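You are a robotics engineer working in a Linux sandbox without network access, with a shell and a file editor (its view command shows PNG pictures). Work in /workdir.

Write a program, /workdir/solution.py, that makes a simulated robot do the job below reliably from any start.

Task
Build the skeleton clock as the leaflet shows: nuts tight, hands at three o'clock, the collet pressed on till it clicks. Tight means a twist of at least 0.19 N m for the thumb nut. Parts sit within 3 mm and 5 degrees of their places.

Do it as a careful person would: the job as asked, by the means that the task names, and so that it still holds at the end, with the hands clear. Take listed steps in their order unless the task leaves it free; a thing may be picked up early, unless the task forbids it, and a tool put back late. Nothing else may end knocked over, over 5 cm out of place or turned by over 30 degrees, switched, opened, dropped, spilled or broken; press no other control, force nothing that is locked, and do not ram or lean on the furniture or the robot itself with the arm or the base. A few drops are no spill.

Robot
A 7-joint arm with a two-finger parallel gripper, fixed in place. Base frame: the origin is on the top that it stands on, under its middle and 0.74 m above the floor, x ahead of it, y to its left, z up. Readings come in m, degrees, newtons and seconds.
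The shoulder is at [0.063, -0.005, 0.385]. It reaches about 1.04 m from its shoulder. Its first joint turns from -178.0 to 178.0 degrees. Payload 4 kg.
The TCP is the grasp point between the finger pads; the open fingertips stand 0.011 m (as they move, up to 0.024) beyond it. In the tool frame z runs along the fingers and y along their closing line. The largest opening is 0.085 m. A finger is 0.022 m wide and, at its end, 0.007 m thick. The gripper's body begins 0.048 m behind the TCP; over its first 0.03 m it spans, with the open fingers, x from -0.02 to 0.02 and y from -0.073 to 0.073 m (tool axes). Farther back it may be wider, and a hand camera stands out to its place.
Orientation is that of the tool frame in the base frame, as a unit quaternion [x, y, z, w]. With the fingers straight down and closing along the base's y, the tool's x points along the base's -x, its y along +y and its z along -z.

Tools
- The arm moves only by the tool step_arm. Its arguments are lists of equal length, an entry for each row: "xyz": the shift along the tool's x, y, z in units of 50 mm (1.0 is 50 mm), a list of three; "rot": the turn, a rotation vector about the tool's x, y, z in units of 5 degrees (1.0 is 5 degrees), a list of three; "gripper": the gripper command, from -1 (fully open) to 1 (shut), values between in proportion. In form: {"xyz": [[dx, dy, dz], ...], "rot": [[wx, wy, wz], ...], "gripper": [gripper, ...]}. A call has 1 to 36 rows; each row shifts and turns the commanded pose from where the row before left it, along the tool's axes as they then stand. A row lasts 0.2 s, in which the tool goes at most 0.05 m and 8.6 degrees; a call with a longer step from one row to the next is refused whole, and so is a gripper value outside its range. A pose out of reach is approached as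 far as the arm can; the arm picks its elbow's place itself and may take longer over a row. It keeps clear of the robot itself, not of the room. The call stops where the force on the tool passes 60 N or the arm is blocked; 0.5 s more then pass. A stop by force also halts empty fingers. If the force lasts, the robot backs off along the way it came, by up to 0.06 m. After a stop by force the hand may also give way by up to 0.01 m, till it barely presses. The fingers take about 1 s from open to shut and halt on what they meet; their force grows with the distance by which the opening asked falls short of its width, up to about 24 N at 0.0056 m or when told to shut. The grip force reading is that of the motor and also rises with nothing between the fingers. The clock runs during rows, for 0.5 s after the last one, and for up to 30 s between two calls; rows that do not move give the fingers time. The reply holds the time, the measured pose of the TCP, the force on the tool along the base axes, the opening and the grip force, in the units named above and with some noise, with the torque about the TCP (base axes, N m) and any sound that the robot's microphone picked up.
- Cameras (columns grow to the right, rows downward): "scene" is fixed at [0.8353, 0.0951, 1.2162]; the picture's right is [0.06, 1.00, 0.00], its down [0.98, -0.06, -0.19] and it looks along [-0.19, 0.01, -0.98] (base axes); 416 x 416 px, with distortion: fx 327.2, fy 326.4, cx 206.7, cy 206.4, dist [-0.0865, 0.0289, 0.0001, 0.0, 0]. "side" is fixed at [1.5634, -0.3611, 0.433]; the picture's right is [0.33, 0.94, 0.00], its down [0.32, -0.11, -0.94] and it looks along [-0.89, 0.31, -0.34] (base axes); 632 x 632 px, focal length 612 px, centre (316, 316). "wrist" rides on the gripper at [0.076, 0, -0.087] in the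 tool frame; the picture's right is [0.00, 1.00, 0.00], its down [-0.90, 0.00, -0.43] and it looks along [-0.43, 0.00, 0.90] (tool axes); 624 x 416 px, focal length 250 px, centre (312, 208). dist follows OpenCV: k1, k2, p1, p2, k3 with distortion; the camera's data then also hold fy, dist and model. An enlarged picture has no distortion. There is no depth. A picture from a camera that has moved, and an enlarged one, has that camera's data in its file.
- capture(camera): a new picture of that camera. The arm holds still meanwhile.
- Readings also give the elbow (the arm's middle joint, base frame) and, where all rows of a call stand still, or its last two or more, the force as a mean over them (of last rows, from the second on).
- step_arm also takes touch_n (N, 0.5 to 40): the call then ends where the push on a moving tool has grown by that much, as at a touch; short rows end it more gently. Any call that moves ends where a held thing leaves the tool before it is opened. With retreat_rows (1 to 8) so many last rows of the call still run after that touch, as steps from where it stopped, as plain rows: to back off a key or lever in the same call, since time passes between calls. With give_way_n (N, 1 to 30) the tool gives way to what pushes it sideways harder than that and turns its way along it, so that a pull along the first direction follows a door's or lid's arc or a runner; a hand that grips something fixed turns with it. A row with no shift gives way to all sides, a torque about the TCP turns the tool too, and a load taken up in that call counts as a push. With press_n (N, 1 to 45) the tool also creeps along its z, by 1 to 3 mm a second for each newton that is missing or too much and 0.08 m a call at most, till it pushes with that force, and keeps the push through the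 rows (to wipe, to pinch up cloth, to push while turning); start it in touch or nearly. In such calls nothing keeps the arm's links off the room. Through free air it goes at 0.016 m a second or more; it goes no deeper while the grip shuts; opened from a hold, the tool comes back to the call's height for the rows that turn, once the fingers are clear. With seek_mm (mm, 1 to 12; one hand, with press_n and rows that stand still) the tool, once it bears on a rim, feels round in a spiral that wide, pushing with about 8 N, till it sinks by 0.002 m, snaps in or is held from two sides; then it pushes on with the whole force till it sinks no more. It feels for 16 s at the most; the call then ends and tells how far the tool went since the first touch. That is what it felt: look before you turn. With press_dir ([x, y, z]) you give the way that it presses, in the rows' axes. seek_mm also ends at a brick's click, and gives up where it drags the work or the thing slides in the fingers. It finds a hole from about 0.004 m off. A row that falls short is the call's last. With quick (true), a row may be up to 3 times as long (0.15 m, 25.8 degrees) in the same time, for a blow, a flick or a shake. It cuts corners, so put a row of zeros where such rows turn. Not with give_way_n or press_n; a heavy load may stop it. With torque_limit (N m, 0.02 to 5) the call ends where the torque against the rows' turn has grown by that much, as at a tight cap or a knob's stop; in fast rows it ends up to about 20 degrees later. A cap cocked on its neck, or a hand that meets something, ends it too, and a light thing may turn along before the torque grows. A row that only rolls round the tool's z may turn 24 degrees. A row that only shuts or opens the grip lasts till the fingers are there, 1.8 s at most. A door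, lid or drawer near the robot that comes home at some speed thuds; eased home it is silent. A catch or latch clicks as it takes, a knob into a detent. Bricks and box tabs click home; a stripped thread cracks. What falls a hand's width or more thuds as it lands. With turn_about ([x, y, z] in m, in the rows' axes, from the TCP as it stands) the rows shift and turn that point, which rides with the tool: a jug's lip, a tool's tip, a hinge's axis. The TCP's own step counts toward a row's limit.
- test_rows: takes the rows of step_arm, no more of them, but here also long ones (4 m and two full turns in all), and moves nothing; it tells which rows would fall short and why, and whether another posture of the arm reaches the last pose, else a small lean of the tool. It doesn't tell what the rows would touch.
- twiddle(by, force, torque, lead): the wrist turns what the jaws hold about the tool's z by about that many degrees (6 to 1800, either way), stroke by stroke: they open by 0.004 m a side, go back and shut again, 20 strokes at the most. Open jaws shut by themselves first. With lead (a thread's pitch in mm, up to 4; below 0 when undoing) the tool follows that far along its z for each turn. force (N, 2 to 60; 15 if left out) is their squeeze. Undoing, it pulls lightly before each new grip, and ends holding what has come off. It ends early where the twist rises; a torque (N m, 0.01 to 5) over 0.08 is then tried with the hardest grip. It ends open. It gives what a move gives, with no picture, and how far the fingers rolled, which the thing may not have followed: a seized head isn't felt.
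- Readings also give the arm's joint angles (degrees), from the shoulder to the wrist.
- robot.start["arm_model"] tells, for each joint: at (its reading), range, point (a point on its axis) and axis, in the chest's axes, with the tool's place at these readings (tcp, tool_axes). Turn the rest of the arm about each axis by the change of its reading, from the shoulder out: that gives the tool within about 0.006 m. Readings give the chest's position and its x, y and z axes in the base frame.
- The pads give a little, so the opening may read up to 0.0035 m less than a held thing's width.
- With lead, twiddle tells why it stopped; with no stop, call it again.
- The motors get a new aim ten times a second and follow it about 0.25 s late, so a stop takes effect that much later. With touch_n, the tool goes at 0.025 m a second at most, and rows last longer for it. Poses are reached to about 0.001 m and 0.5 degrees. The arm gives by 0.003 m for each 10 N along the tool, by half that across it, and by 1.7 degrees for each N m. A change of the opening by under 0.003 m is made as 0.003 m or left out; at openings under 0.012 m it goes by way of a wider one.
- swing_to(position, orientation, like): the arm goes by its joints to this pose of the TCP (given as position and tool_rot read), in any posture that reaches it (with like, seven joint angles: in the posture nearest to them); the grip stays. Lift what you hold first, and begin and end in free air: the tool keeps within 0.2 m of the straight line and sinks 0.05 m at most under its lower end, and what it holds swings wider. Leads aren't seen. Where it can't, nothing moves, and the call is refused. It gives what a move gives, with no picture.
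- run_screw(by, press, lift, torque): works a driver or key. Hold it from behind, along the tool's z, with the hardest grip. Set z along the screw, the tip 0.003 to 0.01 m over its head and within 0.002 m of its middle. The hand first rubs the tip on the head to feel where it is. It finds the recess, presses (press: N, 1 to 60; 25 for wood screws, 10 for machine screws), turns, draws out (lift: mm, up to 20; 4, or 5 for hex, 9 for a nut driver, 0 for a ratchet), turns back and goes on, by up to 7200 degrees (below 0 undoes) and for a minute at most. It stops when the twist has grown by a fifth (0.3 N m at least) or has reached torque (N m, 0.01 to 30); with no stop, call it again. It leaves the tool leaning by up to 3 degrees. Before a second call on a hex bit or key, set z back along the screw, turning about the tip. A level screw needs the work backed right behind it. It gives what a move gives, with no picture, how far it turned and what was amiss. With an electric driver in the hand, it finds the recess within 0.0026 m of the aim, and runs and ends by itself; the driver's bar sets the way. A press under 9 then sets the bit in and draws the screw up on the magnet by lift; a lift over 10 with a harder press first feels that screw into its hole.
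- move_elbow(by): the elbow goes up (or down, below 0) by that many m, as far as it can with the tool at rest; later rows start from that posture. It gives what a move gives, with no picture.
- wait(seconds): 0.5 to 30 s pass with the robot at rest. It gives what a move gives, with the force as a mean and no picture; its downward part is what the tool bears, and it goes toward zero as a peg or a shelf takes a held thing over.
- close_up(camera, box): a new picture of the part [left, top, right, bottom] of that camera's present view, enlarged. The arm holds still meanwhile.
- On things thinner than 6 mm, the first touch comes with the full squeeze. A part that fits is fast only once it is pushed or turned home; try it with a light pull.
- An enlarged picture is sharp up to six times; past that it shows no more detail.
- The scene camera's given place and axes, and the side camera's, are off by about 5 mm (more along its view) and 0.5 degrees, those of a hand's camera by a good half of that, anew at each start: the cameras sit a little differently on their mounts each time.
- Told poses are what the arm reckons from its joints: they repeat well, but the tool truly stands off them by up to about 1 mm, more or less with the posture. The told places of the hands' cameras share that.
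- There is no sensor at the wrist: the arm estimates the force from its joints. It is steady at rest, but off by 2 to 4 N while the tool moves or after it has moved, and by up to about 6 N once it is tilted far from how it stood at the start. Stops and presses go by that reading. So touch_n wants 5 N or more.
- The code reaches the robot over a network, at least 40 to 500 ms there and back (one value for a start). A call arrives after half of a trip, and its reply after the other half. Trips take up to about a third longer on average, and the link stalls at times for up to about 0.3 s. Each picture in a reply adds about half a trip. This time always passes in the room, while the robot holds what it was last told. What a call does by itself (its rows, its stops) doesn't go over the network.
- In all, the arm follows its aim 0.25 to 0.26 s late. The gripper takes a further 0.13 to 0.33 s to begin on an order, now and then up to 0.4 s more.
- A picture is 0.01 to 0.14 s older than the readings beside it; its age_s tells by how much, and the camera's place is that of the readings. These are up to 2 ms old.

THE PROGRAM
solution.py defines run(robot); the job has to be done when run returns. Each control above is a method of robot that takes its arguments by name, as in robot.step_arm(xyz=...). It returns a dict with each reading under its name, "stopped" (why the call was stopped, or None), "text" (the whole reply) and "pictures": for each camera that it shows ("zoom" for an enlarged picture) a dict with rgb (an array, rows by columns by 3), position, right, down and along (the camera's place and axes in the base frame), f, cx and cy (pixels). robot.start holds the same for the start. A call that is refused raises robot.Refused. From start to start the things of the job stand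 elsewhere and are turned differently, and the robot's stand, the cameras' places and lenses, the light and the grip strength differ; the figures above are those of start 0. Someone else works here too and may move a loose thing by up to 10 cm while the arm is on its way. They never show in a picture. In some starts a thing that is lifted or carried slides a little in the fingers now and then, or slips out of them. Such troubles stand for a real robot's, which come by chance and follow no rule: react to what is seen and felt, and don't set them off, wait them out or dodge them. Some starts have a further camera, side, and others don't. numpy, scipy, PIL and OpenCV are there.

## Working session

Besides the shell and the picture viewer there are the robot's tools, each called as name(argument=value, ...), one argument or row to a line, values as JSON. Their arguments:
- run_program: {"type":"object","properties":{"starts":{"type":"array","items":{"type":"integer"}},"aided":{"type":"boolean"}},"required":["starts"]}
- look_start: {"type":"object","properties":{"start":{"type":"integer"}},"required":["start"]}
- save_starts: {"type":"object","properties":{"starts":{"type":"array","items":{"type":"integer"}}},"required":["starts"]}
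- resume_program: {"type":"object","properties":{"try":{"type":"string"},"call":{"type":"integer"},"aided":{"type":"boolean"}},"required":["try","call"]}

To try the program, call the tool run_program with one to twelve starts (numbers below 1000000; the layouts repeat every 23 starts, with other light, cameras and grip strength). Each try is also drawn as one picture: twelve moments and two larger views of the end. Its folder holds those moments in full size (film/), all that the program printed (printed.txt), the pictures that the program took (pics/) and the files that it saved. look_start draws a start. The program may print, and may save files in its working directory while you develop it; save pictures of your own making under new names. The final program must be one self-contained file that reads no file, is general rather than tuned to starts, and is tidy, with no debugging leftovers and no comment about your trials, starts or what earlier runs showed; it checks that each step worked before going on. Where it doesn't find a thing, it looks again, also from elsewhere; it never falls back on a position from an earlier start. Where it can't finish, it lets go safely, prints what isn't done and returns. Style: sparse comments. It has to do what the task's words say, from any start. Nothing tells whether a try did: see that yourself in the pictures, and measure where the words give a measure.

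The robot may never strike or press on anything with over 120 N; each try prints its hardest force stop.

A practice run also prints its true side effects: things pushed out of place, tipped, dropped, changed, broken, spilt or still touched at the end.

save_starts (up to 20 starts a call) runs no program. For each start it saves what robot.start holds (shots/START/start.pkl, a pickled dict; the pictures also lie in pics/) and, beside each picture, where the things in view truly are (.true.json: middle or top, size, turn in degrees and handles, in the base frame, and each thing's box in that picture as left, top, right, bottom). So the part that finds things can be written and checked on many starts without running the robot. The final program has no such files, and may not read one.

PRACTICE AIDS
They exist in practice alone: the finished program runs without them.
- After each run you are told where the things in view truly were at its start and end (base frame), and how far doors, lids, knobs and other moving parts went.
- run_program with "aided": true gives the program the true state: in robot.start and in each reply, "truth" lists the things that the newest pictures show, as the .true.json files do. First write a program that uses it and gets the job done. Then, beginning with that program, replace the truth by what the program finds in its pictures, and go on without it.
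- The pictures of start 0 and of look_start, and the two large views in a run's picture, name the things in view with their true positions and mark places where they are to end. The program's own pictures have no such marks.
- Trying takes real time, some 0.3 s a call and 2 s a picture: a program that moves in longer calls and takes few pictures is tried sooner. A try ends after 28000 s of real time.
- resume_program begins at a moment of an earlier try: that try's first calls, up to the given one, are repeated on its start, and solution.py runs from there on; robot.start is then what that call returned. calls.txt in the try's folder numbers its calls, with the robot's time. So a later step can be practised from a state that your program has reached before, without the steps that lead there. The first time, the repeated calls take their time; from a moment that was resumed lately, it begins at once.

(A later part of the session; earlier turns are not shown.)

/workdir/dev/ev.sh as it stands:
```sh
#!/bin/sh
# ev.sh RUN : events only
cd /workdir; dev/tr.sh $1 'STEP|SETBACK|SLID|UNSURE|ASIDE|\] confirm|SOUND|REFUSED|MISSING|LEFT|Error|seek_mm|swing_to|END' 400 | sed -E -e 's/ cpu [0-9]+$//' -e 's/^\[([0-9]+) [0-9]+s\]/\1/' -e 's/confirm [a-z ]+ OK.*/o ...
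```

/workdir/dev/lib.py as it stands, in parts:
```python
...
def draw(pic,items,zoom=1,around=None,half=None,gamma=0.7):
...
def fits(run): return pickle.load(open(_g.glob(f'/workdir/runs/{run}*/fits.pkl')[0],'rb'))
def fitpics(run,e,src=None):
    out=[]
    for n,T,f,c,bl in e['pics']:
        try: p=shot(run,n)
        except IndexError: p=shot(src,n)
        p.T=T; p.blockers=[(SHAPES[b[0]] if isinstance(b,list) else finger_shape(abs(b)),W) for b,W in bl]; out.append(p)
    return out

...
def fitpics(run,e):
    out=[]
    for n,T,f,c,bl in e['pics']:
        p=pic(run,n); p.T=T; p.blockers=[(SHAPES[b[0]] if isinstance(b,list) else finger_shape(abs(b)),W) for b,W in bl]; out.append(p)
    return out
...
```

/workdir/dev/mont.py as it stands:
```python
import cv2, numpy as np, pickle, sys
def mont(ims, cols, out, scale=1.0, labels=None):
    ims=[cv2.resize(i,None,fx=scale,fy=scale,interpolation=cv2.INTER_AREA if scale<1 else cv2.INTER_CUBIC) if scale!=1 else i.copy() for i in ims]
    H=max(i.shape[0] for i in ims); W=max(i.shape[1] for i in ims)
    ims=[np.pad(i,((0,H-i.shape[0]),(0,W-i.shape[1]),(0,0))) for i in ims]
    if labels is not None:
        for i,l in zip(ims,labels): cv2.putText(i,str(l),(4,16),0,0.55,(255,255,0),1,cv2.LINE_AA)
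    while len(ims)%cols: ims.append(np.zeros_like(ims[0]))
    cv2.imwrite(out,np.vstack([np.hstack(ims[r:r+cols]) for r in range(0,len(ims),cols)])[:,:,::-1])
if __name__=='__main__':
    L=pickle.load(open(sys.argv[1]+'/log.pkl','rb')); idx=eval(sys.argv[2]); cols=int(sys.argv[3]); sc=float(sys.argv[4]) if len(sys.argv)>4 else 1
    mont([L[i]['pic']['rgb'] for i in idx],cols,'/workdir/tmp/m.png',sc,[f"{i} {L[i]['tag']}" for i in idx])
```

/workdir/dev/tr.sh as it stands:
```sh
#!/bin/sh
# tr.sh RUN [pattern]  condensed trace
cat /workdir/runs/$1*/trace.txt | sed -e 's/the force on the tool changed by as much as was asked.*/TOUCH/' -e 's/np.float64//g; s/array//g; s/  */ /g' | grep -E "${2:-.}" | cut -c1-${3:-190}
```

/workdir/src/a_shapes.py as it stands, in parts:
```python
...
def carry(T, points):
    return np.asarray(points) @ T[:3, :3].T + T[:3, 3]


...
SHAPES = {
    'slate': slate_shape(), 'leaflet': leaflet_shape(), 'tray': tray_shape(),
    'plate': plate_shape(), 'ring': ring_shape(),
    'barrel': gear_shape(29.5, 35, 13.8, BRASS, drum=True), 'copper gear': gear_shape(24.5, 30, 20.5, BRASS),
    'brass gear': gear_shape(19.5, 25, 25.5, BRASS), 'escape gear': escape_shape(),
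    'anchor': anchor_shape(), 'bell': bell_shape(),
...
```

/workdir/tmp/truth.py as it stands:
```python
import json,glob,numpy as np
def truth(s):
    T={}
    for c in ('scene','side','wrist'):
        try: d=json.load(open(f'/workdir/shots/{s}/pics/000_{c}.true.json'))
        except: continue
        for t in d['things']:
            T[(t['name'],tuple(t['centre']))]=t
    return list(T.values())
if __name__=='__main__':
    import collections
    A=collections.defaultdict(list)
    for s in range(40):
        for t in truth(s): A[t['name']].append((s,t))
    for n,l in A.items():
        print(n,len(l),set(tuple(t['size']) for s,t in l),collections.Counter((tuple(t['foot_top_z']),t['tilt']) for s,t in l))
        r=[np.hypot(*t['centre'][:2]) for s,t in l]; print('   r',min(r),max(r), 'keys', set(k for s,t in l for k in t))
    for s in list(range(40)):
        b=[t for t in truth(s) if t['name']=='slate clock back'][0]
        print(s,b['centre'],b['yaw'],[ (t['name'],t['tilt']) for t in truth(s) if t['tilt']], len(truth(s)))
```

```bash
cd /workdir; cat src/f_job.py src/z_run.py; cat dev/tail.py
```

```text
# ---------------------------------------------------------------- the job

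MISREADINGS = (ValueError, IndexError, cv2.error)
LANDING = {'nut': 6.0, 'collet': 1.5}


class Job(Bench):
    ATTEMPTS = 14

    def offset(self, thing, step):
        return inv(self.slate.T @ step.seat) @ thing.T

    def on_pin(self, thing, step):
        offset = self.offset(thing, step)
        return flat(offset[:, 3]) < 2.2 and lean(offset) < 5 and -4 < offset[2, 3] < 8

    def seated(self, thing, step):
        offset = self.offset(thing, step)
        turned = thing.shape.period == 360 and abs(yaw(offset)) > 3.5
        return self.on_pin(thing, step) and abs(offset[2, 3]) < 2.8 and not turned

    # -- picking up

    def choose_grasp(self, thing, step):
        """A grasp that takes the thing to its seat, or else to a place where it can be taken better."""
        poses = [thing.T]
        if thing.name == 'pillar' and lean(thing.T) > 45:
            poses.append(thing.T @ at(z=48) @ rx(180))
        ways = [(partial(seats, self.slate.T @ step.seat), MOST_TILT.get(thing.name, 36))]
        slants = [0] + [slant for slant in (70, 90) if slant < lean(thing.T) - 20] + [None]
        ways += [(partial(rests, self.free_spots(thing), slant), 66) for slant in slants]
        for snug in (False, True):
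            grasp = plan(thing, poses, ways, self.room(thing, snug), self.arm.T)
            if grasp:
                return grasp
        self.bumps.clear()
        raise Setback(f'no way to take the {thing.name}')

    def examine(self, thing, step, pictures):
        """Takes a last look from where the fingers set out; gives the grasp."""
        grasp = self.choose_grasp(thing, step)
        above = grasp.tool @ grasp.retreat(25)
        if all(parallax(thing.middle, picture.T, above @ MOUNT) < 18 for picture in pictures):
            pictures.append(self.view(thing.middle, thing.shape.radius + 30, unlike=above @ MOUNT))
        self.arm.opening = min(grasp.opening + 13, OPEN)
        self.travel(above)
        pictures.append(self.look(thing.middle, thing.shape.radius + 18))
        T = triangulate(pictures, thing.shape, thing.T)
        if min(rate([picture], thing.shape, T) for picture in pictures) < 0.8 * plain(thing.name):
            raise Setback(f'the views of the {thing.name} disagree')
        thing.T, thing.doubt = T, 0.3
        return self.choose_grasp(thing, step)

    def take(self, grasp):
        arm, thing = self.arm, grasp.thing
        near = grasp.tool @ grasp.retreat(6)
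        if arm.miss(near)[1] > 20:
            self.travel(grasp.tool @ grasp.retreat(25))
        arm.opening = grasp.opening
        arm.move(near, step=20, rest=2)
        arm.settle(near, 0.6)
        if arm.move(grasp.tool, step=5, rest=1, touch_n=9) and arm.miss(grasp.tool)[0] > 2:
            self.bumps.append(carry(arm.T, [(0, y * (arm.width / 2 + 3), fingertip(arm.width)) for y in (-1, 1)]))
            arm.move(near, step=15)
            raise Setback(f'the fingers met something beside the {thing.name}')
        arm.settle(grasp.tool, 0.7)
        arm.grip(0)
        if not grasp.hold.width - 5 < arm.width < grasp.hold.width + 2.5:
            arm.grip(max(grasp.opening, min(arm.width + PLAY, OPEN)))
            arm.move(near, step=15)
            raise Setback(f'the fingers missed the {thing.name}')
        grasp.held = squared(inv(arm.T) @ thing.T, grasp.hold)
        self.grasp = grasp

    def lift(self):
        thing = self.grasp.thing
        if lean(thing.T) < 7 and thing.name != 'plate' and self.support(thing.middle) == TRAY_TOP and not thing.moved:
            self.things.append(Thing('peg', levelled(thing.T), 0.5))
        thing.moved = True
        self.arm.shift(z=22, step=8)
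        self.check_grip()

    def look_at_held(self):
        shape = self.grasp.thing.shape
        return self.look(carry(self.arm.T @ self.grasp.held, shape.middle), shape.radius + 20)

    def gauge(self, picture):
        """Measures how the held thing sits between the fingers; tells whether that is plain."""
        grasp, arm, shape = self.grasp, self.arm, self.grasp.thing.shape
        point, down = carry(grasp.held, grasp.hold.point), -arm.T[2, :3] * (1, 0, 1)

        def slid(slide, pivot, roll):
            return arm.T @ at(*point + slide * down) @ ry(pivot) @ rx(roll) @ at(*-point) @ grasp.held

        ways = [(slide, pivot, 0) for slide in range(-4, 15, 2) for pivot in range(-20, 21, 4)]
        if grasp.hold.normal is not None:
            ways += [(0, pivot, roll) for pivot in range(-12, 13, 4) for roll in range(-40, 41, 4)]
        coarse = picture.scaled(arm.T[:3, 3], 1.0)
        ways.sort(key=lambda way: -likeness(coarse, shape, slid(*way), 0).max())
        T = fit([picture], shape, slid(0, 0, 0), freedom((0.5, 0.5, 1.0), (0.7, 3, 1), arm.T), 0.8)
        steady = norm(carry(T, shape.middle) - carry(slid(0, 0, 0), shape.middle)) < 1.5
        options = [(rate([picture], shape, T) * (1.2 if steady else 1.04), T)]
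        for way in ways[:3]:
            free = freedom((1, 0.5, 2), (4 if way[2] else 0.7, 5, 1), arm.T)
            T = fit([picture], shape, slid(*way), free, 1.2)
            options.append((rate([picture], shape, T), T))
        score, T = max(options, key=itemgetter(0))
        grasp.thing.T, grasp.held = T, inv(arm.T) @ T
        return score > 0.7 * plain(grasp.thing.name)

    # -- putting down

    def release(self):
        grasp, arm = self.grasp, self.arm
        self.check_grip()
        grasp.thing.T, grasp.thing.doubt, self.grasp = arm.T @ grasp.held, 1.5, None
        if arm.opening < grasp.opening:
            arm.grip(grasp.opening)
        arm.move(arm.aim @ grasp.retreat(25), step=12, rest=2)

    def set_down(self):
        """Stands the held thing on a free spot, or else back where it came from."""
        grasp, arm, thing = self.grasp, self.arm, self.grasp.thing
        if grasp.goal is None:
            spots = self.free_spots(thing)
            for goals in [rests(spots, slant, grasp) for slant in (0, 70, 90, None)]:
                if grasp.goal is None:
                    grasp.goal = best_goal(grasp, goals, self.room(thing), 66)[1]
        goal, grasp.goal = grasp.origin if grasp.goal is None else grasp.goal, None
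        self.travel(at(z=35) @ goal @ inv(grasp.held))
        self.gauge(self.look_at_held())
        tool = goal @ inv(grasp.held)
        if self.room(thing).clear(tool, grasp.boxes, 0.05) and reachable(tool):
            arm.settle(at(z=25) @ tool, 0.7)
        bears = arm.lower(55)
        self.check_grip()
        thing.T = arm.T @ grasp.held
        if not bears or thing.T[2, 3] > goal[2, 3] + 8 and grasp.tries < 4:
            grasp.tries += 1
            self.spots = self.spots[flat(self.spots - np.r_[thing.middle, 0]) > 40]
            raise Setback(f'no rest for the {thing.name} here')
        self.release()

    def align(self, step):
        """Brings the held thing just over its pins; tells whether it can go down there."""
        grasp, arm, thing = self.grasp, self.arm, self.grasp.thing
        spin = rz(yaw(inv(self.slate.T @ step.seat) @ grasp.goal))

        def hover(height):
            return self.slate.T @ at(z=height - step.seat[2, 3]) @ step.seat @ spin @ inv(grasp.held)

        def fits():
            T = hover(step.seat[2, 3])
            upright = 180 - lean(T) < MOST_TILT.get(thing.name, 36) + 4
            return upright and reachable(T) and self.room(thing).clear(T, hand_boxes(arm.width, grasp.opening), 0.05)

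        self.travel(hover(130))
        high = self.look()
        if not grasp.doubted and not self.clock_stays(high, self.landmark.T):
            grasp.doubted, self.slate.doubt = True, 1.0
            raise Setback('the slate seems to have moved')
        if not (self.gauge(high) and fits()):
            return False
        arm.move(hover(130), hover(step.top + 6), step=15, rest=3)
        self.check_grip()
        if not (self.gauge(self.look_at_held()) and fits()):
            return False
        arm.settle(hover(step.top + 3))
        return True

    def insert(self, step):
        """Lowers the held thing down its pins as far as it goes by itself."""
        grasp, arm, thing = self.grasp, self.arm, self.grasp.thing
        rest = LANDING.get(thing.name, 0)

        def height():
            self.check_grip()
            return (inv(self.slate.T @ step.seat) @ arm.T @ grasp.held)[2, 3] - rest

        for _ in range(3):
            arm.lower(height() + 1.5)
            if height() < 2:
                return
            arm.seek()
        grasp.tries, self.slate.doubt = grasp.tries + 1, 1.0
        arm.shift(z=max(step.top + 8 - step.seat[2, 3] - rest - height(), 0), step=10)
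        raise Setback(f'the {thing.name} did not go down')

    def tighten(self):
        """Runs the nut down its thread till the twist rises, then turns it tight; tells whether it did."""
        arm, tight = self.arm, False
        for _ in range(5):
            arm.straighten()
            tight = arm.twiddle(1800, 0.25)
            if tight or arm.reply['stopped']:
                break
        return tight and arm.twiddle(45, 0.32) or tight

    def press(self, thing):
        """Presses the collet on with the shut fingertips; tells whether it clicked."""
        arm = self.arm
        top = carry(thing.T, (0, 0, 12.2))
        arm.opening = 0
        above = tool_at(top + (fingertip(0) + 6) * UP, azimuth(top) + polar(arm.T)[3], 0)
        self.travel(above)
        arm.settle(above)
        arm.lower(14, step=2)
        clicked = any(arm.press(force) for force in (16, 26, 36))
        arm.opening = 40
        arm.shift(z=30, step=12, rest=2)
        return clicked

    def confirm(self, thing, step):
        """Looks whether the thing sits at its place."""
        thing.doubt = 1.5
        picture = self.look(thing.middle, thing.shape.radius + 20)
        seat = self.slate.T @ step.seat @ rz(yaw(self.offset(thing, step)))
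        options = []
        for T, trust in ((thing.T, 1.08), (seat, 1.04), (at(z=3.5) @ seat, 1), (at(z=7) @ seat, 1)):
            T = fit([picture], thing.shape, T, freedom((0.4, 0.4, 0.15), (0.5, 0.5, 5)), 0.8)
            options.append((trust * rate([picture], thing.shape, T), T))
        score, thing.T = max(options, key=itemgetter(0))
        return score > 0.9 * plain(thing.name) and self.seated(thing, step)

    def fasten(self, thing, step):
        """Finishes a part that is on its pin, lets go, and tells whether the step is done."""
        fast = self.tighten() if thing.name == 'nut' else True
        if self.grasp:
            self.release()
        if thing.name == 'collet':
            fast = self.press(thing) or thing.trouble > 1
        if self.confirm(thing, step) and fast:
            thing.fitted, thing.doubt = True, 0.3
        else:
            self.slate.doubt = 1.0
        return thing.fitted

    # -- the steps

    def advance(self, step):
        """Makes one go at a step; tells whether it is done."""
        if self.slate is None or self.spots is None:
            self.survey()
        if self.slate.doubt:
            self.calibrate()
        if self.grasp is None:
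            if self.missing and self.surveys < 2:
                self.survey()
            thing, pictures = self.find(step.name, carry(self.slate.T, step.seat[:3, 3]))
            if self.seated(thing, step) and thing.name not in LANDING:
                thing.fitted, thing.doubt = True, 0.3
                return True
            if thing.name == 'collet' and self.on_pin(thing, step):
                return self.fasten(thing, step)
            self.take(self.examine(thing, step, pictures))
            if thing.name == 'nut' and self.on_pin(thing, step):
                return self.fasten(thing, step)
            self.lift()
        grasp = self.grasp
        if not grasp.aside and (grasp.tries > 1 or not self.align(step)):
            grasp.aside, grasp.goal = True, None
        if grasp.aside:
            self.set_down()
            grasp.thing.trouble = 0
            return False
        self.insert(step)
        return self.fasten(grasp.thing, step)

    def carry_out(self, step):
        self.bumps.clear()
        for _ in range(self.ATTEMPTS):
            try:
                if self.advance(step):
                    return True
            except (Setback, self.arm.robot.Refused, *MISREADINGS):
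                pass
            except Missing:
                break
        return False

    def stand_back(self):
        for _ in range(5):
            with suppress(Setback, self.arm.robot.Refused):
                if self.grasp:
                    self.grasp.goal = None
                    self.set_down()
                self.travel(from_polar(azimuth(self.arm.T[:, 3]), 330, 380))
                return


def run(robot):
    job = Job(robot)
    left = list(dropwhile(job.carry_out, STEPS))
    job.stand_back()
    if left:
        print('Not done:', ', '.join(step.name for step in left))


# ---- development hooks
import pickle as _pk, time as _tm, os as _os, json as _js, traceback as _tb
np.set_printoptions(precision=1, suppress=True, linewidth=200)
_OPT=_js.load(open('/workdir/dev/opt.json')); _LOG=[]; _N=[0]; _T=[0.0]; _F=open('trace.txt','w',buffering=1)
def _say(*a): print(f'[{_N[0]} {_T[0]:.0f}s]',*a,file=_F)
class _Proxy:
    def __init__(s,r): s._r=r; s.start=r.start; s.Refused=r.Refused
    def __getattr__(s,k):
        f=getattr(s._r,k)
        def g(**kw):
            _N[0]+=1
            try: o=f(**kw)
            except Exception as e: _say('REFUSED',k,e); raise
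            _T[0]=o.get('time_s',_T[0]); ex={a:b for a,b in kw.items() if a not in('xyz','rot','gripper','box')}
            if k!='close_up':
                skip=('time_s','position','tool_rot','ft_force','moment','grip_width','grip_force','joint angles','elbow','chest position','chest axes','text','pictures','stopped','truth','mean force',"joints allow a turn about the tool's z of")
                _say('   ',k,len(kw.get('xyz',())),ex or '',*((np.array(o['position'])*1000,'F',np.array(o['ft_force']),'w %.1f'%(o['grip_width']*1000),np.round(o['joint angles']).astype(int)) if 'position' in o else ()),o.get('stopped') or '',{a:b for a,b in o.items() if a not in skip} or '')
            if o.get('heard'): _say('SOUND',o['heard'])
            return o
        return g
_taken=Picture.taken.__func__
def _tk(cls,shot): p=_taken(cls,shot); p.n=_N[0]; return p
Picture.taken=classmethod(_tk)
_fit=fit
def fit(pictures,shape,T,free,*a,**k):
    R=_fit(pictures,shape,T,free,*a,**k); import sys as _s; who=_s._getframe(1).f_code.co_name
    if who!='likeliest':
        name=[n for n,s in SHAPES.items() if s is shape][0]; sc=[rate([p],shape,R) for p in pictures]
        _say('fit',who,name,'#%d'%len(_LOG),R[:3,3],'yaw %.1f lean %.1f'%(yaw(R),lean(R)),'moved',R[:3,3]-T[:3,3],'%.1f'%norm(rotvec(inv(T)@R)),'score',' '.join('%.2f'%x for x in sc))
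        _LOG.append(dict(who=who,name=name,T0=T,T=R,pics=[(getattr(p,'n',-1),p.T,p.f,p.centre,[([n for n,s in SHAPES.items() if s is b][:1] or round(b.blocks[0][1][0]*-2),W) for b,W in p.blockers]) for p in pictures]))
    return R
def _wrap(name,after=None,before=None):
    f=getattr(Job,name)
    def g(self,*a,**k):
        if before: before(self,*a)
        t0=_tm.process_time(); r=f(self,*a,**k)
        if after: after(self,r,_tm.process_time()-t0,*a)
        return r
    setattr(Job,name,g)
def _dump(self):
    r=self.arm.robot; self.arm.robot=None; rep=self.arm.reply; self.arm.reply={k:v for k,v in rep.items() if k!='pictures'}
    st=dict(self.__dict__); st['arm']=dict(self.arm.__dict__); d=lambda L:[{k:v for k,v in t.__dict__.items() if k!='shape'} for t in L]
    st['things']=d(self.things); st['mirages']=d(self.mirages); st['slate']=self.things.index(self.slate); st['grasp']=None
    _pk.dump(st,open(f'state_{_N[0]}.pkl','wb')); self.arm.robot=r; self.arm.reply=rep; _pk.dump(_LOG,open('fits.pkl','wb'))
def _save(self,step):
    if self.slate and not self.grasp: _dump(self)
_wrap('advance',before=_save)
_adv=Job.advance
def _advance(s,step):
    try: return _adv(s,step)
    except MISREADINGS: _say('Error',_tb.format_exc()); raise
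Job.advance=_advance
_wrap('clock_stays',lambda s,r,t,p,T:_say('clock_stays',r,*['%.2f'%search(p,s.landmark.shape,[T],k,0.4)[0][0] for k in (2,40)]))
_disc=discover
def discover(picture,names,cells,surplus,fallen=False):
    t=_tm.process_time(); r=_disc(picture,names,cells,surplus,fallen)
    if names: _say('discover %.0fs'%(_tm.process_time()-t),'fallen' if fallen else '',' '.join(f'{n}:{sc:.2f}'+('/%d'%lean(T) if lean(T)>5 else '')+('@%d,%d'%tuple(T[:2,3]) if fallen else '') for sc,n,T in r),'MISSING %s'%list((Counter(names)-Counter(n for _,n,_ in r)).elements()) if len(r)<len(names) else '')
    return r
_wrap('calibrate',lambda s,r,t:_say('seating',s.arm.seating[:3,3],rotvec(s.arm.seating)*10,'drift',s.drift[:2,3]))
_wrap('identify',lambda s,r,t,th:_say('identified %.0fs'%t,th.name,th.T[:3,3],'lean %.0f'%lean(th.T),'%.2f'%rate(r,th.shape,th.T),len(r)))
_wrap('choose_grasp',lambda s,r,t,*a:_say('grasp %.1fs cost %.1f'%(t,r.cost),polar(r.tool),'->',polar(r.goal@inv(r.held)),'hold at',carry(r.held,r.hold.point)-(0,0,fingertip(r.hold.width)),'ASIDE' if r.aside else ''))
_g=Job.gauge
def _gauge(s,p):
    h=s.grasp.held; r=_g(s,p); g=s.grasp; d=carry(g.held,g.hold.point)-carry(h,g.hold.point); w=rotvec(g.held@inv(h))
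    _say('gauged',g.thing.name,d,w,'%.2f'%rate([p],g.thing.shape,g.thing.T),'SLID' if norm(d)>1.5 or norm(w)>3 else '','' if r else 'UNSURE'); return r
Job.gauge=_gauge
_wrap('release',before=lambda s,*a:_say('release at',(inv(s.slate.T)@s.arm.T@s.grasp.held)[:3,3]))
_wrap('confirm',lambda s,r,t,th,st:_say('confirm',th.name,'OK' if r else 'NOT',s.offset(th,st)[:3,3],'yaw %.1f lean %.1f'%(yaw(s.offset(th,st)),lean(s.offset(th,st)))))
_lk=Arm.look
def _look(s,*a):
    p=_lk(s,*a); _keep(p); _say('    look p%d f %.0f'%(p.n,p.f)); return p
Arm.look=_look
def _keep(p): p.n=_N[0]; _pk.dump((p.rgb,p.f,p.centre,p.T),open(f'v{p.n}.pkl','wb'))
_ov=Arm.overview
def _overview(s,*a):
    p=_ov(s,*a); _keep(p); _say('overview p%d'%p.n); return p
Arm.overview=_overview
_si=Setback.__init__
def _sb(self,*a): _say('SETBACK',*a); Exception.__init__(self,*a)
Setback.__init__=_sb
def _load(robot,path):
    st=_pk.load(open(path,'rb')); job=Job(robot); a=st.pop('arm'); a['robot']=robot; job.arm.__dict__.update(a); job.arm.note(robot.start)
    def mk(d): t=Thing(d['name'],d['T']); t.__dict__.update(d); return t
    job.__dict__.update(st); job.things=[mk(d) for d in st['things']]; job.mirages=[mk(d) for d in st['mirages']]; job.slate=job.things[st['slate']]; _N[0]=int(path.split('_')[-1][:-4]); return job
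_run=run
def run(robot):
    robot=_Proxy(robot); STEPS[:]=[s for s in STEPS if s.name not in _OPT.get('skip',()) and s.name in _OPT.get('only',KIT)]
    try:
        if _OPT.get('script'): exec(open(_OPT["script"]).read(),{**globals(),"robot":robot})
        elif _OPT.get('state'):
            job=_load(robot,_OPT['state'])
            job.ATTEMPTS=_OPT.get('attempts',14); _say('LEFT',[s.name for s in dropwhile(job.carry_out,STEPS[sum(t.fitted for t in job.things):_OPT.get('until')])]); job.stand_back()
        else: Job.ATTEMPTS=_OPT.get('attempts',14); STEPS[:]=STEPS[:_OPT.get('until')]; _run(robot)
    except BaseException: _say(_tb.format_exc()); print(_tb.format_exc()[-300:])
    _pk.dump(_LOG,open('fits.pkl','wb')); import resource as _rs; _say('END cpu %.0f mem %.0f'%(_tm.process_time(),_rs.getrusage(0).ru_maxrss/1024))
```

```bash
cd /workdir; for s in 24 36 38 41 23 25 57 58; do echo "== $s"; dev/ev.sh 027_start$s 70; done; grep leant runs/027*/trace.txt | head
```

```text
== 24
0 pillar;11 MISSING ['escape gear'] ok;51 pillar;61 gauged pillar [ 0.5 0.3 14.3] [ 0.2 5.4 -0. ] 0.81 SLID ;63 gauged pillar [ 0.1 -0.2 3.4] [-0.4 -4.6 0. ] 0.93 SLID  ok;pil pil bar cop bra 175 escape gear;179 !escape gear is not where it was;181 !no place to look from;194 MISSING ['escape gear'];198 ASIDE;esc anc pla bel rin hou 341 minute hand;356 gauged minute hand [-0.6 0.1 0.8] [ 0. -3.9 0.4] 0.86 SLID ;358 gauged minute hand [-0.4 -0.1 0.3] [-0. -3.5 0.2] 1.00 SLID  ok;366 collet;381 gauged collet [-0.2 0. 0.3] [-0.1 -3.3 -0. ] 0.98 SLID ;386 SEEK;388 SEEK;398 confirm collet NOT [-11.5 -11.3 -0.3] yaw 166.9 lean 0.9;398 collet;414 !collet is not where it was;416 MISSING ['collet'];430 !no way to take the collet;430 collet;434 !no way to take the collet;434 collet;440 !no way to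 take the collet;440 collet;446 ASIDE;452 !collet slipped out;452 collet;456 !no way to take the collet;457 END cpu 366 mem 361;
== 36
0 pillar;11 MISSING ['pillar'] ok;pil pil 82 pillar;86 ASIDE;101 pillar;108 swing_to 0 {'position': [0.4071053092307313, -0.41366399928424813,;117 SOUND thud;117 !pillar slipped out;117 pillar;119 !pillar is not where it was;125 !pillar is not where it was;135 MISSING ['pillar'];135 MISSING ['pillar'];139 ASIDE;145 !fingers met something beside the pillar;145 pillar;149 !no way to take the pillar;149 pillar;153 ASIDE;155 !views of the pillar disagree;155 pillar;159 ASIDE;161 !views of the pillar disagree;162 END cpu 203 mem 378;
== 38
0 pillar;10 MISSING ['pillar'];10 MISSING ['pillar'];32 MISSING ['pillar'];32 MISSING ['pillar'] ok;pil pil 95 pillar;105 MISSING ['pillar'];105 MISSING ['pillar'];107 !pillar is not where it was;109 !pillar is not where it was;113 !that is the collet;117 !that is the collet;121 !that is the collet;125 !that is the collet;129 !that is the collet;133 !that is the collet;137 !that is the collet;141 !that is the collet;145 !that is the collet;149 !that is the collet;153 !that is the collet;157 !that is the collet;161 !that is the collet;165 !that is the collet;169 !pillar is not where it was;173 !pillar is not where it was;177 !that is the collet;181 !that is the collet;185 !that is the collet;189 !that is the collet;193 !that is the nut;195 !that is the nut;199 !that is the collet;203 !that is the collet;207 !pillar is not where it was;217 MISSING ['pillar'];217 MISSING ['pillar'];219 !pillar is not where it was;223 !pillar is not where it was ok;bar cop 285 brass gear;295 SOUND thud;295 !brass gear slipped out;295 brass gear;299 !brass gear is not where it was ok;esc anc pla bel 405 ring;416 !ring slipped out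;rin 440 hour hand;442 ASIDE;hou 477 minute hand;480 ASIDE;min 523 collet;525 !collet is not where it was;552 SOUND snap ok;555 END cpu 349 mem 357;
== 41
pil 39 pillar;43 !that is the collet ok;pil pil bar cop bra 163 escape gear;165 ASIDE;esc anc pla bel rin hou min 335 collet;363 SOUND snap ok;366 END cpu 210 mem 382;
== 23
pil pil pil pil bar cop bra esc anc 196 plate;209 gauged plate [0.1 0.1 0.4] [-8.5 0. -0.1] 1.04 SLID  ok;216 bell;219 ASIDE;bel rin hou min 316 collet;344 SOUND snap ok;347 END cpu 217 mem 381;
== 25
pil pil pil pil bar cop bra 163 escape gear;167 !views of the escape gear disagree;167 escape gear;171 !escape gear is not where it was;173 MISSING ['escape gear'];183 MISSING ['escape gear'];187 ASIDE;199 gauged escape gear [-0.7 0.1 1.4] [0.6 1.6 2.2] 0.39 SLID ;204 escape gear;209 ASIDE;esc 247 anchor;258 SOUND thud;258 !anchor slipped out;258 anchor;262 !that is the minute hand;272 MISSING ['anchor'] ok;pla 317 bell;327 gauged bell [0.6 0.2 1.7] [ 0. -0.1 -0. ] 0.62 SLID  ok;rin hou min 396 collet;425 SOUND snap ok;428 END cpu 374 mem 366;
== 57
0 pillar;11 MISSING ['pillar'] ok;pil pil 84 pillar;88 ASIDE;108 pillar;115 swing_to 0 {'position': [0.4071053092307313, -0.41366399928424813, ok;bar cop bra esc anc pla bel rin hou min 344 collet;372 SOUND snap ok;375 END cpu 217 mem 381;
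== 58
0 pillar;11 MISSING ['pillar'] ok;pil pil 86 pillar;90 ASIDE;103 pillar;110 swing_to 0 {'position': [0.4071053092307313, -0.41366399928424813, ok;bar cop bra esc anc pla bel rin hou min 339 collet;367 SOUND snap ok;370 END cpu 218 mem 380;
runs/027_start24/trace.txt:[205 452s]     step_arm 15  [677.2 -47.9  86.3] F [ 8.2 -0.2 14.4] w 39.3 [ 56  95  70  83 -20  34 -89]  {'the forearm leant on something, up to 53 N': '', 'hardest press of base, trunk or arm so far': '51 N'}
runs/027_start24/trace.txt:[206 456s]     move_elbow 0 {'by': 0.2} [671.5 -49.7  74.2] F [ 0.8 -0.3 -1.2] w 39.3 [  31   75   16   81   67   53 -148]  {'out of reach, approached as far as the arm can': 'row 1', 'the forearm leant on something, up to 54 N': '', 'hardest press of base, trunk or arm so far': '51 N'}
```

```bash
cd /workdir; cat dev/f.sh; dev/f.sh 027_start24 194 212 'fit ' | cut -c1-230; echo; dev/f.sh 027_start24 366 400 'fit (fallen|upright|triang|refresh)' | cut -c1-230
```

```text
#!/bin/sh
# f.sh RUN from to [exclude]
cd /workdir; dev/tr.sh $1 . 280 | awk -F'[][ ]' "\$2>=$2 && \$2<=$3" | grep -vE "${4:- fit |look p|clock_stays}" | sed -E -e 's/^\[([0-9]+) [0-9]+s\]/\1/' -e 's/step_arm //' -e 's/stopped in row/@/' -e "s/\{'out of reach, approached as far as the arm can':/OOR/" -e "s/\{'touch_n': [0-9]+\}/T/" | cut -c1-${5:-160}
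194 overview p194
194 discover 18s fallen MISSING ['escape gear']
195 32 [694.2 14.2 130.9] F [-0.6 0.6 1.2] w 60.4 [ 4 59 6 61 -6 60 27] 
196 look p196 f 557
197 10 [ 734.6 -157.5 116.7] F [-0.6 0.6 0.6] w 60.4 [-10 70 12 39 -11 72 11] 
198 look p198 f 540
198 identified 9s escape gear [745.4 -59.5 6. ] lean 67 0.52 2
198 grasp 4.2s cost 27.8 [ -6.8 709.1 33.5 -43.5 -5. 5. ] -> [ -4.7 613.3 39.1 -61.1 62.5 0. ] hold at [ 0. -0. -7.] ASIDE
199 12 [762.8 -90. 84.4] F [-1.3 0.5 0.5] w 63.7 [ -7 77 14 30 -21 75 -34] 
200 look p200 f 876
200 grasp 4.1s cost 27.0 [ -6.8 709.3 33.3 -43.3 -5. 5. ] -> [ -4.7 613.3 39.1 -61.1 62.7 0. ] hold at [-0. -0. -7.] ASIDE
201 3 [763.3 -87.6 65. ] F [-1. 0.4 1. ] w 50.5 [ -7 78 14 30 -21 74 -33] 
202 8 T [763.9 -83.6 33.3] F [-0.3 0.2 0.7] w 50.5 [ -7 81 13 29 -21 71 -33] 
203 1 [763.8 -83.5 33.4] F [0.3 0.1 1.2] w 39.3 [ -7 81 13 30 -21 71 -34] 
204 3 [763.9 -83.6 55.7] F [-0.4 0. 0.6] w 39.3 [ -6 79 16 30 -24 73 -33] 
205 15 [677.2 -47.9 86.3] F [ 8.2 -0.2 14.4] w 39.3 [ 56 95 70 83 -20 34 -89] {'the forearm leant on something, up to 53 N': '', 'hardest press of base, trunk o
206 move_elbow 0 {'by': 0.2} [671.5 -49.7 74.2] F [ 0.8 -0.3 -1.2] w 39.3 [ 31 75 16 81 67 53 -148] OOR 'row 1', 'the forearm leant on something, up to 54 N': '
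207 24 [596.7 -40.4 380.1] F [-0.7 -0.2 0.6] w 39.3 [-23 37 -37 65 22 84 -15] {'hardest press of base, trunk or arm so far': '51 N'}
208 move_elbow 0 {'by': 0.2} [596.9 -40.7 379.6] F [-0.2 0.8 0.5] w 39.3 [-11 34 -12 66 7 81 -5] OOR 'row 1', 'hardest press of base, trunk or arm so far': '51 
209 24 [670.1 -50.8 73.9] F [ 1.8 -0.9 -1.2] w 39.3 [ 46 82 44 82 32 36 -128] {'hardest press of base, trunk or arm so far': '51 N'}
210 look p210 f 620
210 gauged escape gear [-0.8 -0. 0.8] [ 0. 0.8 -1.6] 0.21 
211 3 [670.8 -49.6 65.5] F [ 0.7 -0.5 -0.5] w 39.3 [ 46 83 44 82 31 36 -129] {'hardest press of base, trunk or arm so far': '51 N'}
212 16 T [670.9 -50.1 39.7] F [ 0.8 -0.5 -0.2] w 39.3 [ 45 86 43 79 30 37 -130] @ 10: TOUCH

366 look p366 f 628
366 fit confirm minute hand #733 [497.2 -60.1 90.4] yaw -125.8 lean 0.4 moved [-0.2 -0.7 0.1] 1.2 score 0.74
366 fit confirm minute hand #734 [496.6 -59.6 89. ] yaw -129.5 lean 0.4 moved [0.5 0.2 0.1] 2.5 score 1.03
366 fit confirm minute hand #735 [497. -59.9 92.5] yaw -129.4 lean 0.2 moved [ 0.9 -0.1 0.1] 2.3 score 1.02
366 fit confirm minute hand #736 [497.1 -59.9 96. ] yaw -129.3 lean 0.2 moved [ 1. -0.1 0.1] 2.2 score 0.92
366 confirm minute hand OK [-0.5 0.3 0.1] yaw -2.2 lean 0.3
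366 STEP collet cpu 271
367 move_elbow 0 {'by': 0.2} [515.9 -45.3 145.8] F [0.1 0.6 0.9] w 21.5 [ 14 58 20 74 1 77 -145] OOR 'row 1', 'hardest press of base, trunk or arm so far': '51 
368 23 [ 519.7 -285.2 109.5] F [-0.1 0.3 1.1] w 60.4 [-44 54 -21 85 24 46 -27] {'hardest press of base, trunk or arm so far': '51 N'}
369 look p369 f 550
370 10 [ 410.3 -411.6 107.8] F [0.4 0.5 1.9] w 60.4 [-62 54 -23 85 26 46 -11] {'hardest press of base, trunk or arm so far': '51 N'}
371 look p371 f 539
371 identified 2s collet [ 479.3 -357.5 4.3] lean 0 1.17 2
371 grasp 1.5s cost 4.9 [-40.5 551. 30.6 -0. 0. -0. ] -> [ -7.8 440.2 126.5 5.1 -0. 0. ] hold at [-0. -0. -4.5] 
372 9 [ 479. -356.5 66.8] F [-0.3 1.2 1.4] w 33.7 [-52 59 -21 84 26 43 -20] {'hardest press of base, trunk or arm so far': '51 N'}
373 look p373 f 1240
373 grasp 1.4s cost 4.7 [-40.5 551. 30.5 -0. 0. -0. ] -> [ -7.8 440.2 126.5 5.1 -0. 0. ] hold at [-0. 0. -4.5] 
374 3 [ 478.9 -356.9 47.1] F [-0.2 0.4 1.2] w 20.5 [-52 60 -20 84 27 40 -20] {'hardest press of base, trunk or arm so far': '51 N'}
375 5 T [ 478.5 -356.9 31.2] F [0.8 0. 1. ] w 20.5 [-51 62 -19 84 27 39 -20] {'hardest press of base, trunk or arm so far': '51 N'}
376 1 [ 478.6 -357. 31.3] F [ 0.7 -0.1 1.3] w 13.5 [-51 62 -19 84 27 39 -20] {'hardest press of base, trunk or arm so far': '51 N'}
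377 3 [ 478.6 -356.8 53.1] F [ 0.1 -0.7 0.2] w 13.5 [-52 60 -20 84 26 41 -19] {'hardest press of base, trunk or arm so far': '51 N'}
378 16 [496.8 -59.4 157. ] F [-0.4 1.2 0.2] w 13.5 [-29 42 -32 106 31 42 -23] {'hardest press of base, trunk or arm so far': '51 N'}
379 look p379 f 250
379 clock_stays True 0.80 0.80
379 fit gauge collet #769 [497.2 -60. 129.4] yaw 37.5 lean 0.9 moved [-0. -0.1 -0.6] 0.6 score 0.88
379 fit gauge collet #770 [495.9 -59.9 129.9] yaw 37.6 lean 14.7 moved [ 0.8 -0.1 1.6] 5.6 score 0.85
379 fit gauge collet #771 [496. -59.9 129.8] yaw 37.6 lean 13.9 moved [ 0.5 -0.1 1.6] 2.5 score 0.86
379 fit gauge collet #772 [496. -59.9 129.1] yaw 37.6 lean 11.9 moved [ 0.1 -0.1 3. ] 0.5 score 0.88
379 gauged collet [0.1 0.1 0.6] [-0.1 -0.6 -0. ] 0.88 
380 6 [495.8 -59.3 142. ] F [0.2 0.3 0.4] w 13.5 [-28 43 -30 107 33 38 -24] {'hardest press of base, trunk or arm so far': '51 N'}
381 look p381 f 930
381 fit gauge collet #773 [496.3 -59.7 114.2] yaw 37.5 lean 3.3 moved [-0.5 0. -0.3] 3.3 score 0.98
381 fit gauge collet #774 [496. -59.7 115.1] yaw 37.6 lean 10.9 moved [ 1.3 -0.1 0.2] 9.1 score 0.96
381 fit gauge collet #775 [496.1 -59.7 115.1] yaw 37.6 lean 10.5 moved [ 0.9 -0.1 0.3] 5.5 score 0.96
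381 fit gauge collet #776 [495.8 -59.7 114.6] yaw 37.6 lean 10.3 moved [ 0.7 -0.1 1.9] 5.7 score 0.97
381 gauged collet [-0.2 0. 0.3] [-0.1 -3.3 -0. ] 0.98 SLID 
382 3 [495.2 -59. 139.9] F [-0.3 1.3 0.5] w 13.5 [-28 42 -28 111 35 32 -26] {'hardest press of base, trunk or arm so far': '51 N'}
383 3 [494.7 -58.9 139.5] F [0. 1.3 0.1] w 13.5 [-27 42 -28 111 35 32 -26] {'hardest press of base, trunk or arm so far': '51 N'}
384 3 [494.7 -58.9 139.5] F [-0.1 1. -0.1] w 13.5 [-28 42 -28 111 35 32 -26] {'hardest press of base, trunk or arm so far': '51 N'}
385 5 T [494.7 -58.9 139.5] F [-0.3 0.7 -0.1] w 13.5 [-28 42 -28 111 35 32 -26] @ 2: TOUCH
386 4 {'press_n': 8, 'seek_mm': 4, 'press_dir': [-0.06988258197602822, 0.00532817922530315, 0.9975409942666552]} [494.4 -50.3 132.2] F [ 0. -0.2 2.2] w 13.9 [-2
387 4 T [494.4 -50.3 132.2] F [-0.3 -0.1 1.1] w 13.9 [-25 42 -26 112 35 30 -27] @ 4: TOUCH
388 4 {'press_n': 8, 'seek_mm': 4, 'press_dir': [-0.07390780729235435, 0.0034049125165544363, 0.9972592654831495]} [491.9 -42.5 125.9] F [-0.3 0.6 1. ] w 13.9 [
389 3 T [492. -42.8 127.8] F [0. 0.9 0. ] w 13.9 [-22 42 -24 113 36 28 -28] {'hardest press of base, trunk or arm so far': '51 N'}
389 release at [-11.4 -11.4 99.5]
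390 1 [492. -42.3 127.6] F [0. 2.7 0. ] w 20.8 [-22 42 -24 113 35 28 -28] {'hardest press of base, trunk or arm so far': '51 N'}
391 5 [489.3 -41.8 162.1] F [-0.4 0.4 1. ] w 20.8 [-25 38 -28 112 32 33 -25] {'hardest press of base, trunk or arm so far': '51 N'}
392 6 [493.2 -43.1 143. ] F [-0.2 0.4 1.5] w 0.0 [-24 42 -28 107 31 38 -23] {'hardest press of base, trunk or arm so far': '51 N'}
393 10 T [493.5 -42.7 129.5] F [1.7 0.9 1.8] w 0.0 [-24 44 -27 107 32 36 -24] {'hardest press of base, trunk or arm so far': '51 N'}
394 9 {'press_n': 16} [493.5 -43.2 116.1] F [-3.7 0.6 15.3] w 0.0 [-22 45 -25 108 33 34 -24] {'hardest press of base, trunk or arm so far': '51 N'}
395 9 {'press_n': 26} [493.6 -43. 115.9] F [-7. 1.2 25.9] w 0.0 [-22 45 -25 108 33 34 -25] {'hardest press of base, trunk or arm so far': '51 N'}
396 9 {'press_n': 36} [493.7 -42.9 115.8] F [-9.9 1.3 35. ] w 0.0 [-22 45 -24 108 33 34 -25] {'hardest press of base, trunk or arm so far': '51 N'}
397 5 [493.4 -43.1 130. ] F [0.8 0.5 0.7] w 39.9 [-23 44 -26 107 31 36 -23] {'hardest press of base, trunk or arm so far': '51 N'}
398 look p398 f 942
398 fit confirm collet #777 [494.1 -43.8 99.9] yaw 39.6 lean 0.8 moved [ 0.1 0.1 -0. ] 0.1 score 0.05
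398 fit confirm collet #778 [496.4 -60.2 100.2] yaw 39.5 lean 0.1 moved [ 0.3 -0.4 -0. ] 0.1 score -0.07
398 fit confirm collet #779 [495.8 -59.7 103.8] yaw 39.5 lean 0.0 moved [-0.3 0.1 0. ] 0.0 score -0.01
398 fit confirm collet #780 [496.1 -59.3 107.2] yaw 39.5 lean 0.1 moved [-0. 0.5 -0. ] 0.1 score 0.00
398 confirm collet NOT [-11.5 -11.3 -0.3] yaw 166.9 lean 0.9
398 STEP collet cpu 279
399 10 [ 468.9 -170.7 206.1] F [ 0.1 -0.2 0. ] w 39.9 [-43 36 -30 103 24 48 -9] {'hardest press of base, trunk or arm so far': '51 N'}
400 look p400 f 341
```

```bash
cd /workdir; cat dev/see.py; cat dev/lib.py; dev/f.sh 027_start24 368 374 'XXX' 200 | grep fit
```

```text
# see.py RUN fitindex[:pic][w] ...   overlays of logged fits (w = whole picture);  pN = plain picture N
exec(open('/workdir/dev/lib.py').read())
run=sys.argv[1]; ims=[]; labs=[]; L=None
for a in sys.argv[2:]:
    if a[0]=='p': ims.append(draw(pic(run,int(a[1:])),[],0.8)); labs.append(a); continue
    L=L or fits(run); whole=a.endswith('w'); a=a.rstrip('w'); i,_,k=a.partition(':'); e=L[int(i)]; sh=SHAPES[e['name']]; ps=fitpics(run,e)
    for p in ([ps[int(k)]] if k else ps):
        ims.append(draw(p,[(sh,e['T'])],0.8) if whole else draw(p,[(sh,e['T'])],333,carry(e['T'],sh.middle),sh.radius*1.25+3)); labs.append(f"{i} {e['who']} {e['name']}")
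mont(ims,min(len(ims),1500//max(i.shape[1] for i in ims)),'/workdir/tmp/m.png',1,labs)
import glob as _g, pickle, sys, time, json
for _f in sorted(_g.glob('/workdir/src/[a-y]_*.py')): exec(compile(open(_f).read(),_f,'exec'))
sys.path[:0]=['/workdir/dev','/workdir/tmp']
from mont import mont
from truth import truth
np.set_printoptions(precision=2, suppress=True, linewidth=170)
KIND={'slate clock back':'slate','clock pillar':'pillar','spring barrel':'barrel','large copper gear':'copper gear','small brass gear':'brass gear','steel escape gear':'escape gear','pallet anchor':'anchor','pierced clock plate':'plate','clock bell':'bell','thumb nut':'nut','chapter ring':'ring','hour hand':'hour hand','minute hand':'minute hand'}
OFF={'slate':(0,38),'plate':(0,5),'anchor':(0,-8),'hour hand':(0,15.5),'minute hand':(0,26.5)}
def true_poses(s):
    out=[]
    for t in truth(s):
        k=KIND.get(t['name'],t['name']); o=OFF.get(k,(0,0))
        out.append((k,at(t['centre'][0]*1000,t['centre'][1]*1000,t['foot_top_z'][0]*1000)@rz(t['yaw'])@at(-o[0],-o[1]),t['tilt']))
    return out
def draw(pic,items,zoom=1,around=None,half=None,gamma=0.7):
    rgb=pic.rgb; c=np.zeros(2)
    if around is not None:
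        h=int(half*pic.f/pic.depth(around)); c=np.round(pic.project(around)).astype(int)-h; rgb=window(rgb,c,(2*h,2*h)); zoom=zoom/(2*h)
    im=cv2.resize(rgb,None,fx=zoom,fy=zoom,interpolation=cv2.INTER_CUBIC); im=(255*(im/255.)**gamma).astype(np.uint8)
    for sh,T in items:
        X,uv,n=pic.outline(sh,T)
        for p,q in zip((uv-c+.5)*zoom-.5,n):
            t=np.array([q[1],-q[0]])*1.0; cv2.line(im,tuple(((p-t)*16).astype(int)),tuple(((p+t)*16).astype(int)),(255,0,255),1,cv2.LINE_AA,4)
    return im
def oldlog(run):
    L=pickle.load(open(f'/workdir/runs/{run}/log.pkl','rb')); return L,[Picture.taken(l['pic']) for l in L]
def picfile(run,n):
    f=_g.glob(f'/workdir/runs/{run}*/pics/{n:03d}_zoom.png')[0]; return f
def shot(run,n):
    f=picfile(run,n); j=json.load(open(f[:-3]+'json')); j['rgb']=np.ascontiguousarray(cv2.imread(f)[:,:,::-1]); return Picture.taken(j)
def mosaics(run):
    ns=sorted(int(f.split('/')[-1].split('_')[0]) for f in _g.glob(f'/workdir/runs/{run}*/pics/*_zoom.json'))
    ns=[n for n in ns if cv2.imread(picfile(run,n)).shape[1]==416] if len(ns)<40 else [n for n in ns[:12] if cv2.imread(picfile(run,n)).shape[1]==416]
    return stitched([shot(run,n) for n in ns[:9]])
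def fits(run): return pickle.load(open(_g.glob(f'/workdir/runs/{run}*/fits.pkl')[0],'rb'))
def fitpics(run,e,src=None):
    out=[]
    for n,T,f,c,bl in e['pics']:
        try: p=shot(run,n)
        except IndexError: p=shot(src,n)
        p.T=T; p.blockers=[(SHAPES[b[0]] if isinstance(b,list) else finger_shape(abs(b)),W) for b,W in bl]; out.append(p)
    return out

def pic(run,n):
    return Picture(*pickle.load(open(_g.glob(f'/workdir/runs/{run}*/v{n}.pkl')[0],'rb')))
def fitpics(run,e):
    out=[]
    for n,T,f,c,bl in e['pics']:
        p=pic(run,n); p.T=T; p.blockers=[(SHAPES[b[0]] if isinstance(b,list) else finger_shape(abs(b)),W) for b,W in bl]; out.append(p)
    return out
def rect(p,T,half,k=12):
    g=(np.indices((2*half*k,)*2).transpose(2,1,0)+.5)/k-half; g[...,1]*=-1
    uv=p.project(carry(T,np.dstack([g,0*g[...,0]]).reshape(-1,3))).reshape(*g.shape)
    return cv2.remap(p.rgb,np.float32(uv),None,cv2.INTER_CUBIC)
from types import SimpleNamespace as NS
def loadjob(run,n):
    st=pickle.load(open(_g.glob(f'/workdir/runs/{run}*/state_{n}.pkl')[0],'rb')); job=Job.__new__(Job); a=st.pop('arm'); job.__dict__.update(st); job.arm=Arm.__new__(Arm); job.arm.__dict__.update(a)
    def mk(d): t=Thing(d['name'],d['T']); t.__dict__.update(d); return t
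    job.things=[mk(d) for d in st['things']]; job.mirages=[mk(d) for d in st['mirages']]; job.slate=job.things[st['slate']]; return job
369 fit refresh nut #737 [ 501.2 -325.9 -0. ] yaw 0.0 lean 0.0 moved [-0.6 0.6 -0. ] 0.0 score 0.92
369 fit upright_near pillar #738 [ 491.1 -354.7 -0. ] yaw 0.0 lean 0.0 moved [-0.4 -0.4 -0. ] 0.0 score 0.35
369 fit upright_near nut #739 [ 476.9 -357.3 -0. ] yaw -0.0 lean 0.0 moved [-0.1 -0.6 -0. ] 0.0 score 0.52
369 fit upright_near collet #740 [ 476.9 -358. 0. ] yaw -0.0 lean 0.0 moved [-0.3 -0.1 0. ] 0.0 score 1.19
369 fit fallen_near collet #741 [ 477.2 -357.8 1.6] yaw -0.0 lean 3.1 moved [ 1.5 -0.4 -0.2] 12.0 score 1.20
369 fit fallen_near collet #742 [ 477.5 -357.9 1.6] yaw -0.0 lean 2.2 moved [ 0.2 -0. -0. ] 0.9 score 1.21
369 fit fallen_near collet #743 [ 479. -357.3 12.7] yaw -59.4 lean 175.7 moved [-0.1 -0.6 0.2] 11.5 score 1.14
369 fit fallen_near collet #744 [ 478.7 -357.5 12.7] yaw -29.4 lean 179.0 moved [-0.4 -0.2 0. ] 3.3 score 1.14
369 fit fallen_near collet #745 [ 474. -358.2 3.9] yaw 0.7 lean 29.9 moved [ 1. -0.7 -1. ] 15.5 score 1.08
369 fit fallen_near collet #746 [ 473.9 -358.3 3.9] yaw 0.8 lean 29.3 moved [-0.1 -0.1 -0. ] 0.6 score 1.06
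369 fit fallen_near collet #747 [ 479.5 -357.3 12.7] yaw 14.8 lean 148.8 moved [-0.8 0.2 -0.1] 4.2 score 0.99
369 fit fallen_near collet #748 [ 479.2 -357.4 12.8] yaw 17.7 lean 149.5 moved [-0.3 -0.1 0. ] 1.0 score 0.97
369 fit fallen_near collet #749 [ 477.5 -357.8 1.6] yaw -0.0 lean 1.4 moved [-2.4 0.2 -0.2] 16.2 score 1.20
369 fit fallen_near collet #750 [ 477.5 -357.9 1.6] yaw -0.0 lean 2.1 moved [-0. -0. 0.] 1.0 score 1.21
369 fit fallen_near collet #751 [ 474. -358.9 3.4] yaw -5.2 lean 28.5 moved [-2.7 1.8 -0.1] 19.2 score 1.08
369 fit fallen_near collet #752 [ 473.6 -359. 3.5] yaw -5.5 lean 30.4 moved [-0.5 -0.1 0.1] 2.3 score 1.05
371 fit triangulate pillar #753 [ 492.7 -355.4 15.3] yaw -0.0 lean 3.0 moved [0.4 2. 0.4] 3.0 score 0.20 0.20
371 fit triangulate pillar #754 [ 492.4 -355.8 15.9] yaw -0.0 lean 0.0 moved [-0.3 -0.4 0.6] 0.0 score 0.24 0.19
371 fit triangulate nut #755 [ 479.9 -357.7 3.3] yaw 0.1 lean 5.4 moved [ 1.1 -0.6 0.4] 5.4 score 0.55 0.53
371 fit triangulate nut #756 [ 479.2 -357.7 3.3] yaw 0.1 lean 0.0 moved [-0.6 0. 0. ] 0.0 score 0.55 0.53
371 fit triangulate collet #757 [ 479.1 -357.6 4.3] yaw -0.0 lean 1.9 moved [-0.2 -0.1 0.1] 1.9 score 1.20 1.14
371 fit triangulate collet #758 [ 479.3 -357.5 4.3] yaw -0.0 lean 0.0 moved [0.2 0.1 0. ] 0.0 score 1.19 1.14
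371 fit triangulate collet #759 [ 479.1 -357.6 4.3] yaw -0.0 lean 1.9 moved [ 0.3 -0. 0.3] 0.4 score 1.20 1.14
371 fit triangulate collet #760 [ 479.3 -357.5 4.3] yaw -0.0 lean 0.0 moved [0.2 0.1 0. ] 0.0 score 1.19 1.14
371 fit triangulate collet #761 [ 479.2 -357.5 13.5] yaw 102.3 lean 179.8 moved [-0.3 -0. -0.2] 1.1 score 1.14 1.20
371 fit triangulate collet #762 [ 475. -358.2 5.6] yaw 1.0 lean 28.8 moved [ 0.1 -0.1 1.4] 1.2 score 1.05 0.81
371 fit triangulate collet #763 [ 480.2 -357.2 13.9] yaw 22.5 lean 150.5 moved [-0.6 0.1 0.3] 1.6 score 0.92 0.77
371 fit triangulate collet #764 [ 479.1 -357.6 4.3] yaw -0.0 lean 1.9 moved [ 0.3 -0. 0.4] 0.3 score 1.20 1.14
371 fit triangulate collet #765 [ 479.3 -357.5 4.3] yaw -0.0 lean 0.0 moved [0.2 0.1 0. ] 0.0 score 1.19 1.14
371 fit triangulate collet #766 [ 475.3 -358.7 5.6] yaw -5.9 lean 27.8 moved [0.2 0.3 1.3] 2.9 score 1.06 0.86
373 fit triangulate collet #767 [ 479. -357.6 4.3] yaw -0.0 lean 2.0 moved [-0.3 -0.1 -0.1] 2.0 score 1.20 1.14 1.20
373 fit triangulate collet #768 [ 479.2 -357.6 4.3] yaw -0.0 lean 0.0 moved [0.2 0. 0.1] 0.0 score 1.19 1.14 1.20
```

```bash
cd /workdir; cat > tmp/c1.py <<'E'
exec(open('/workdir/dev/lib.py').read())
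import re
ims=[];labs=[]
for run in ['027_start24','027_start41','027_start23','027_start25','027_start57']:
    L=fits(run); es=[e for e in L if e['name']=='collet' and e['who']=='triangulate' and len(e['pics'])>=2]
    e=es[-1] if run!='027_start24' else L[768]
    for p in fitpics(run,e)[-3:]:
        ims.append(draw(p,[],240,carry(e['T'],SHAPES['collet'].middle),13)); labs.append(run[-2:]+' %.1f'%e['T'][2,3])
mont(ims,6,'/workdir/tmp/m.png',1,labs)
E
python3 tmp/c1.py
```

```text
(no output)
```

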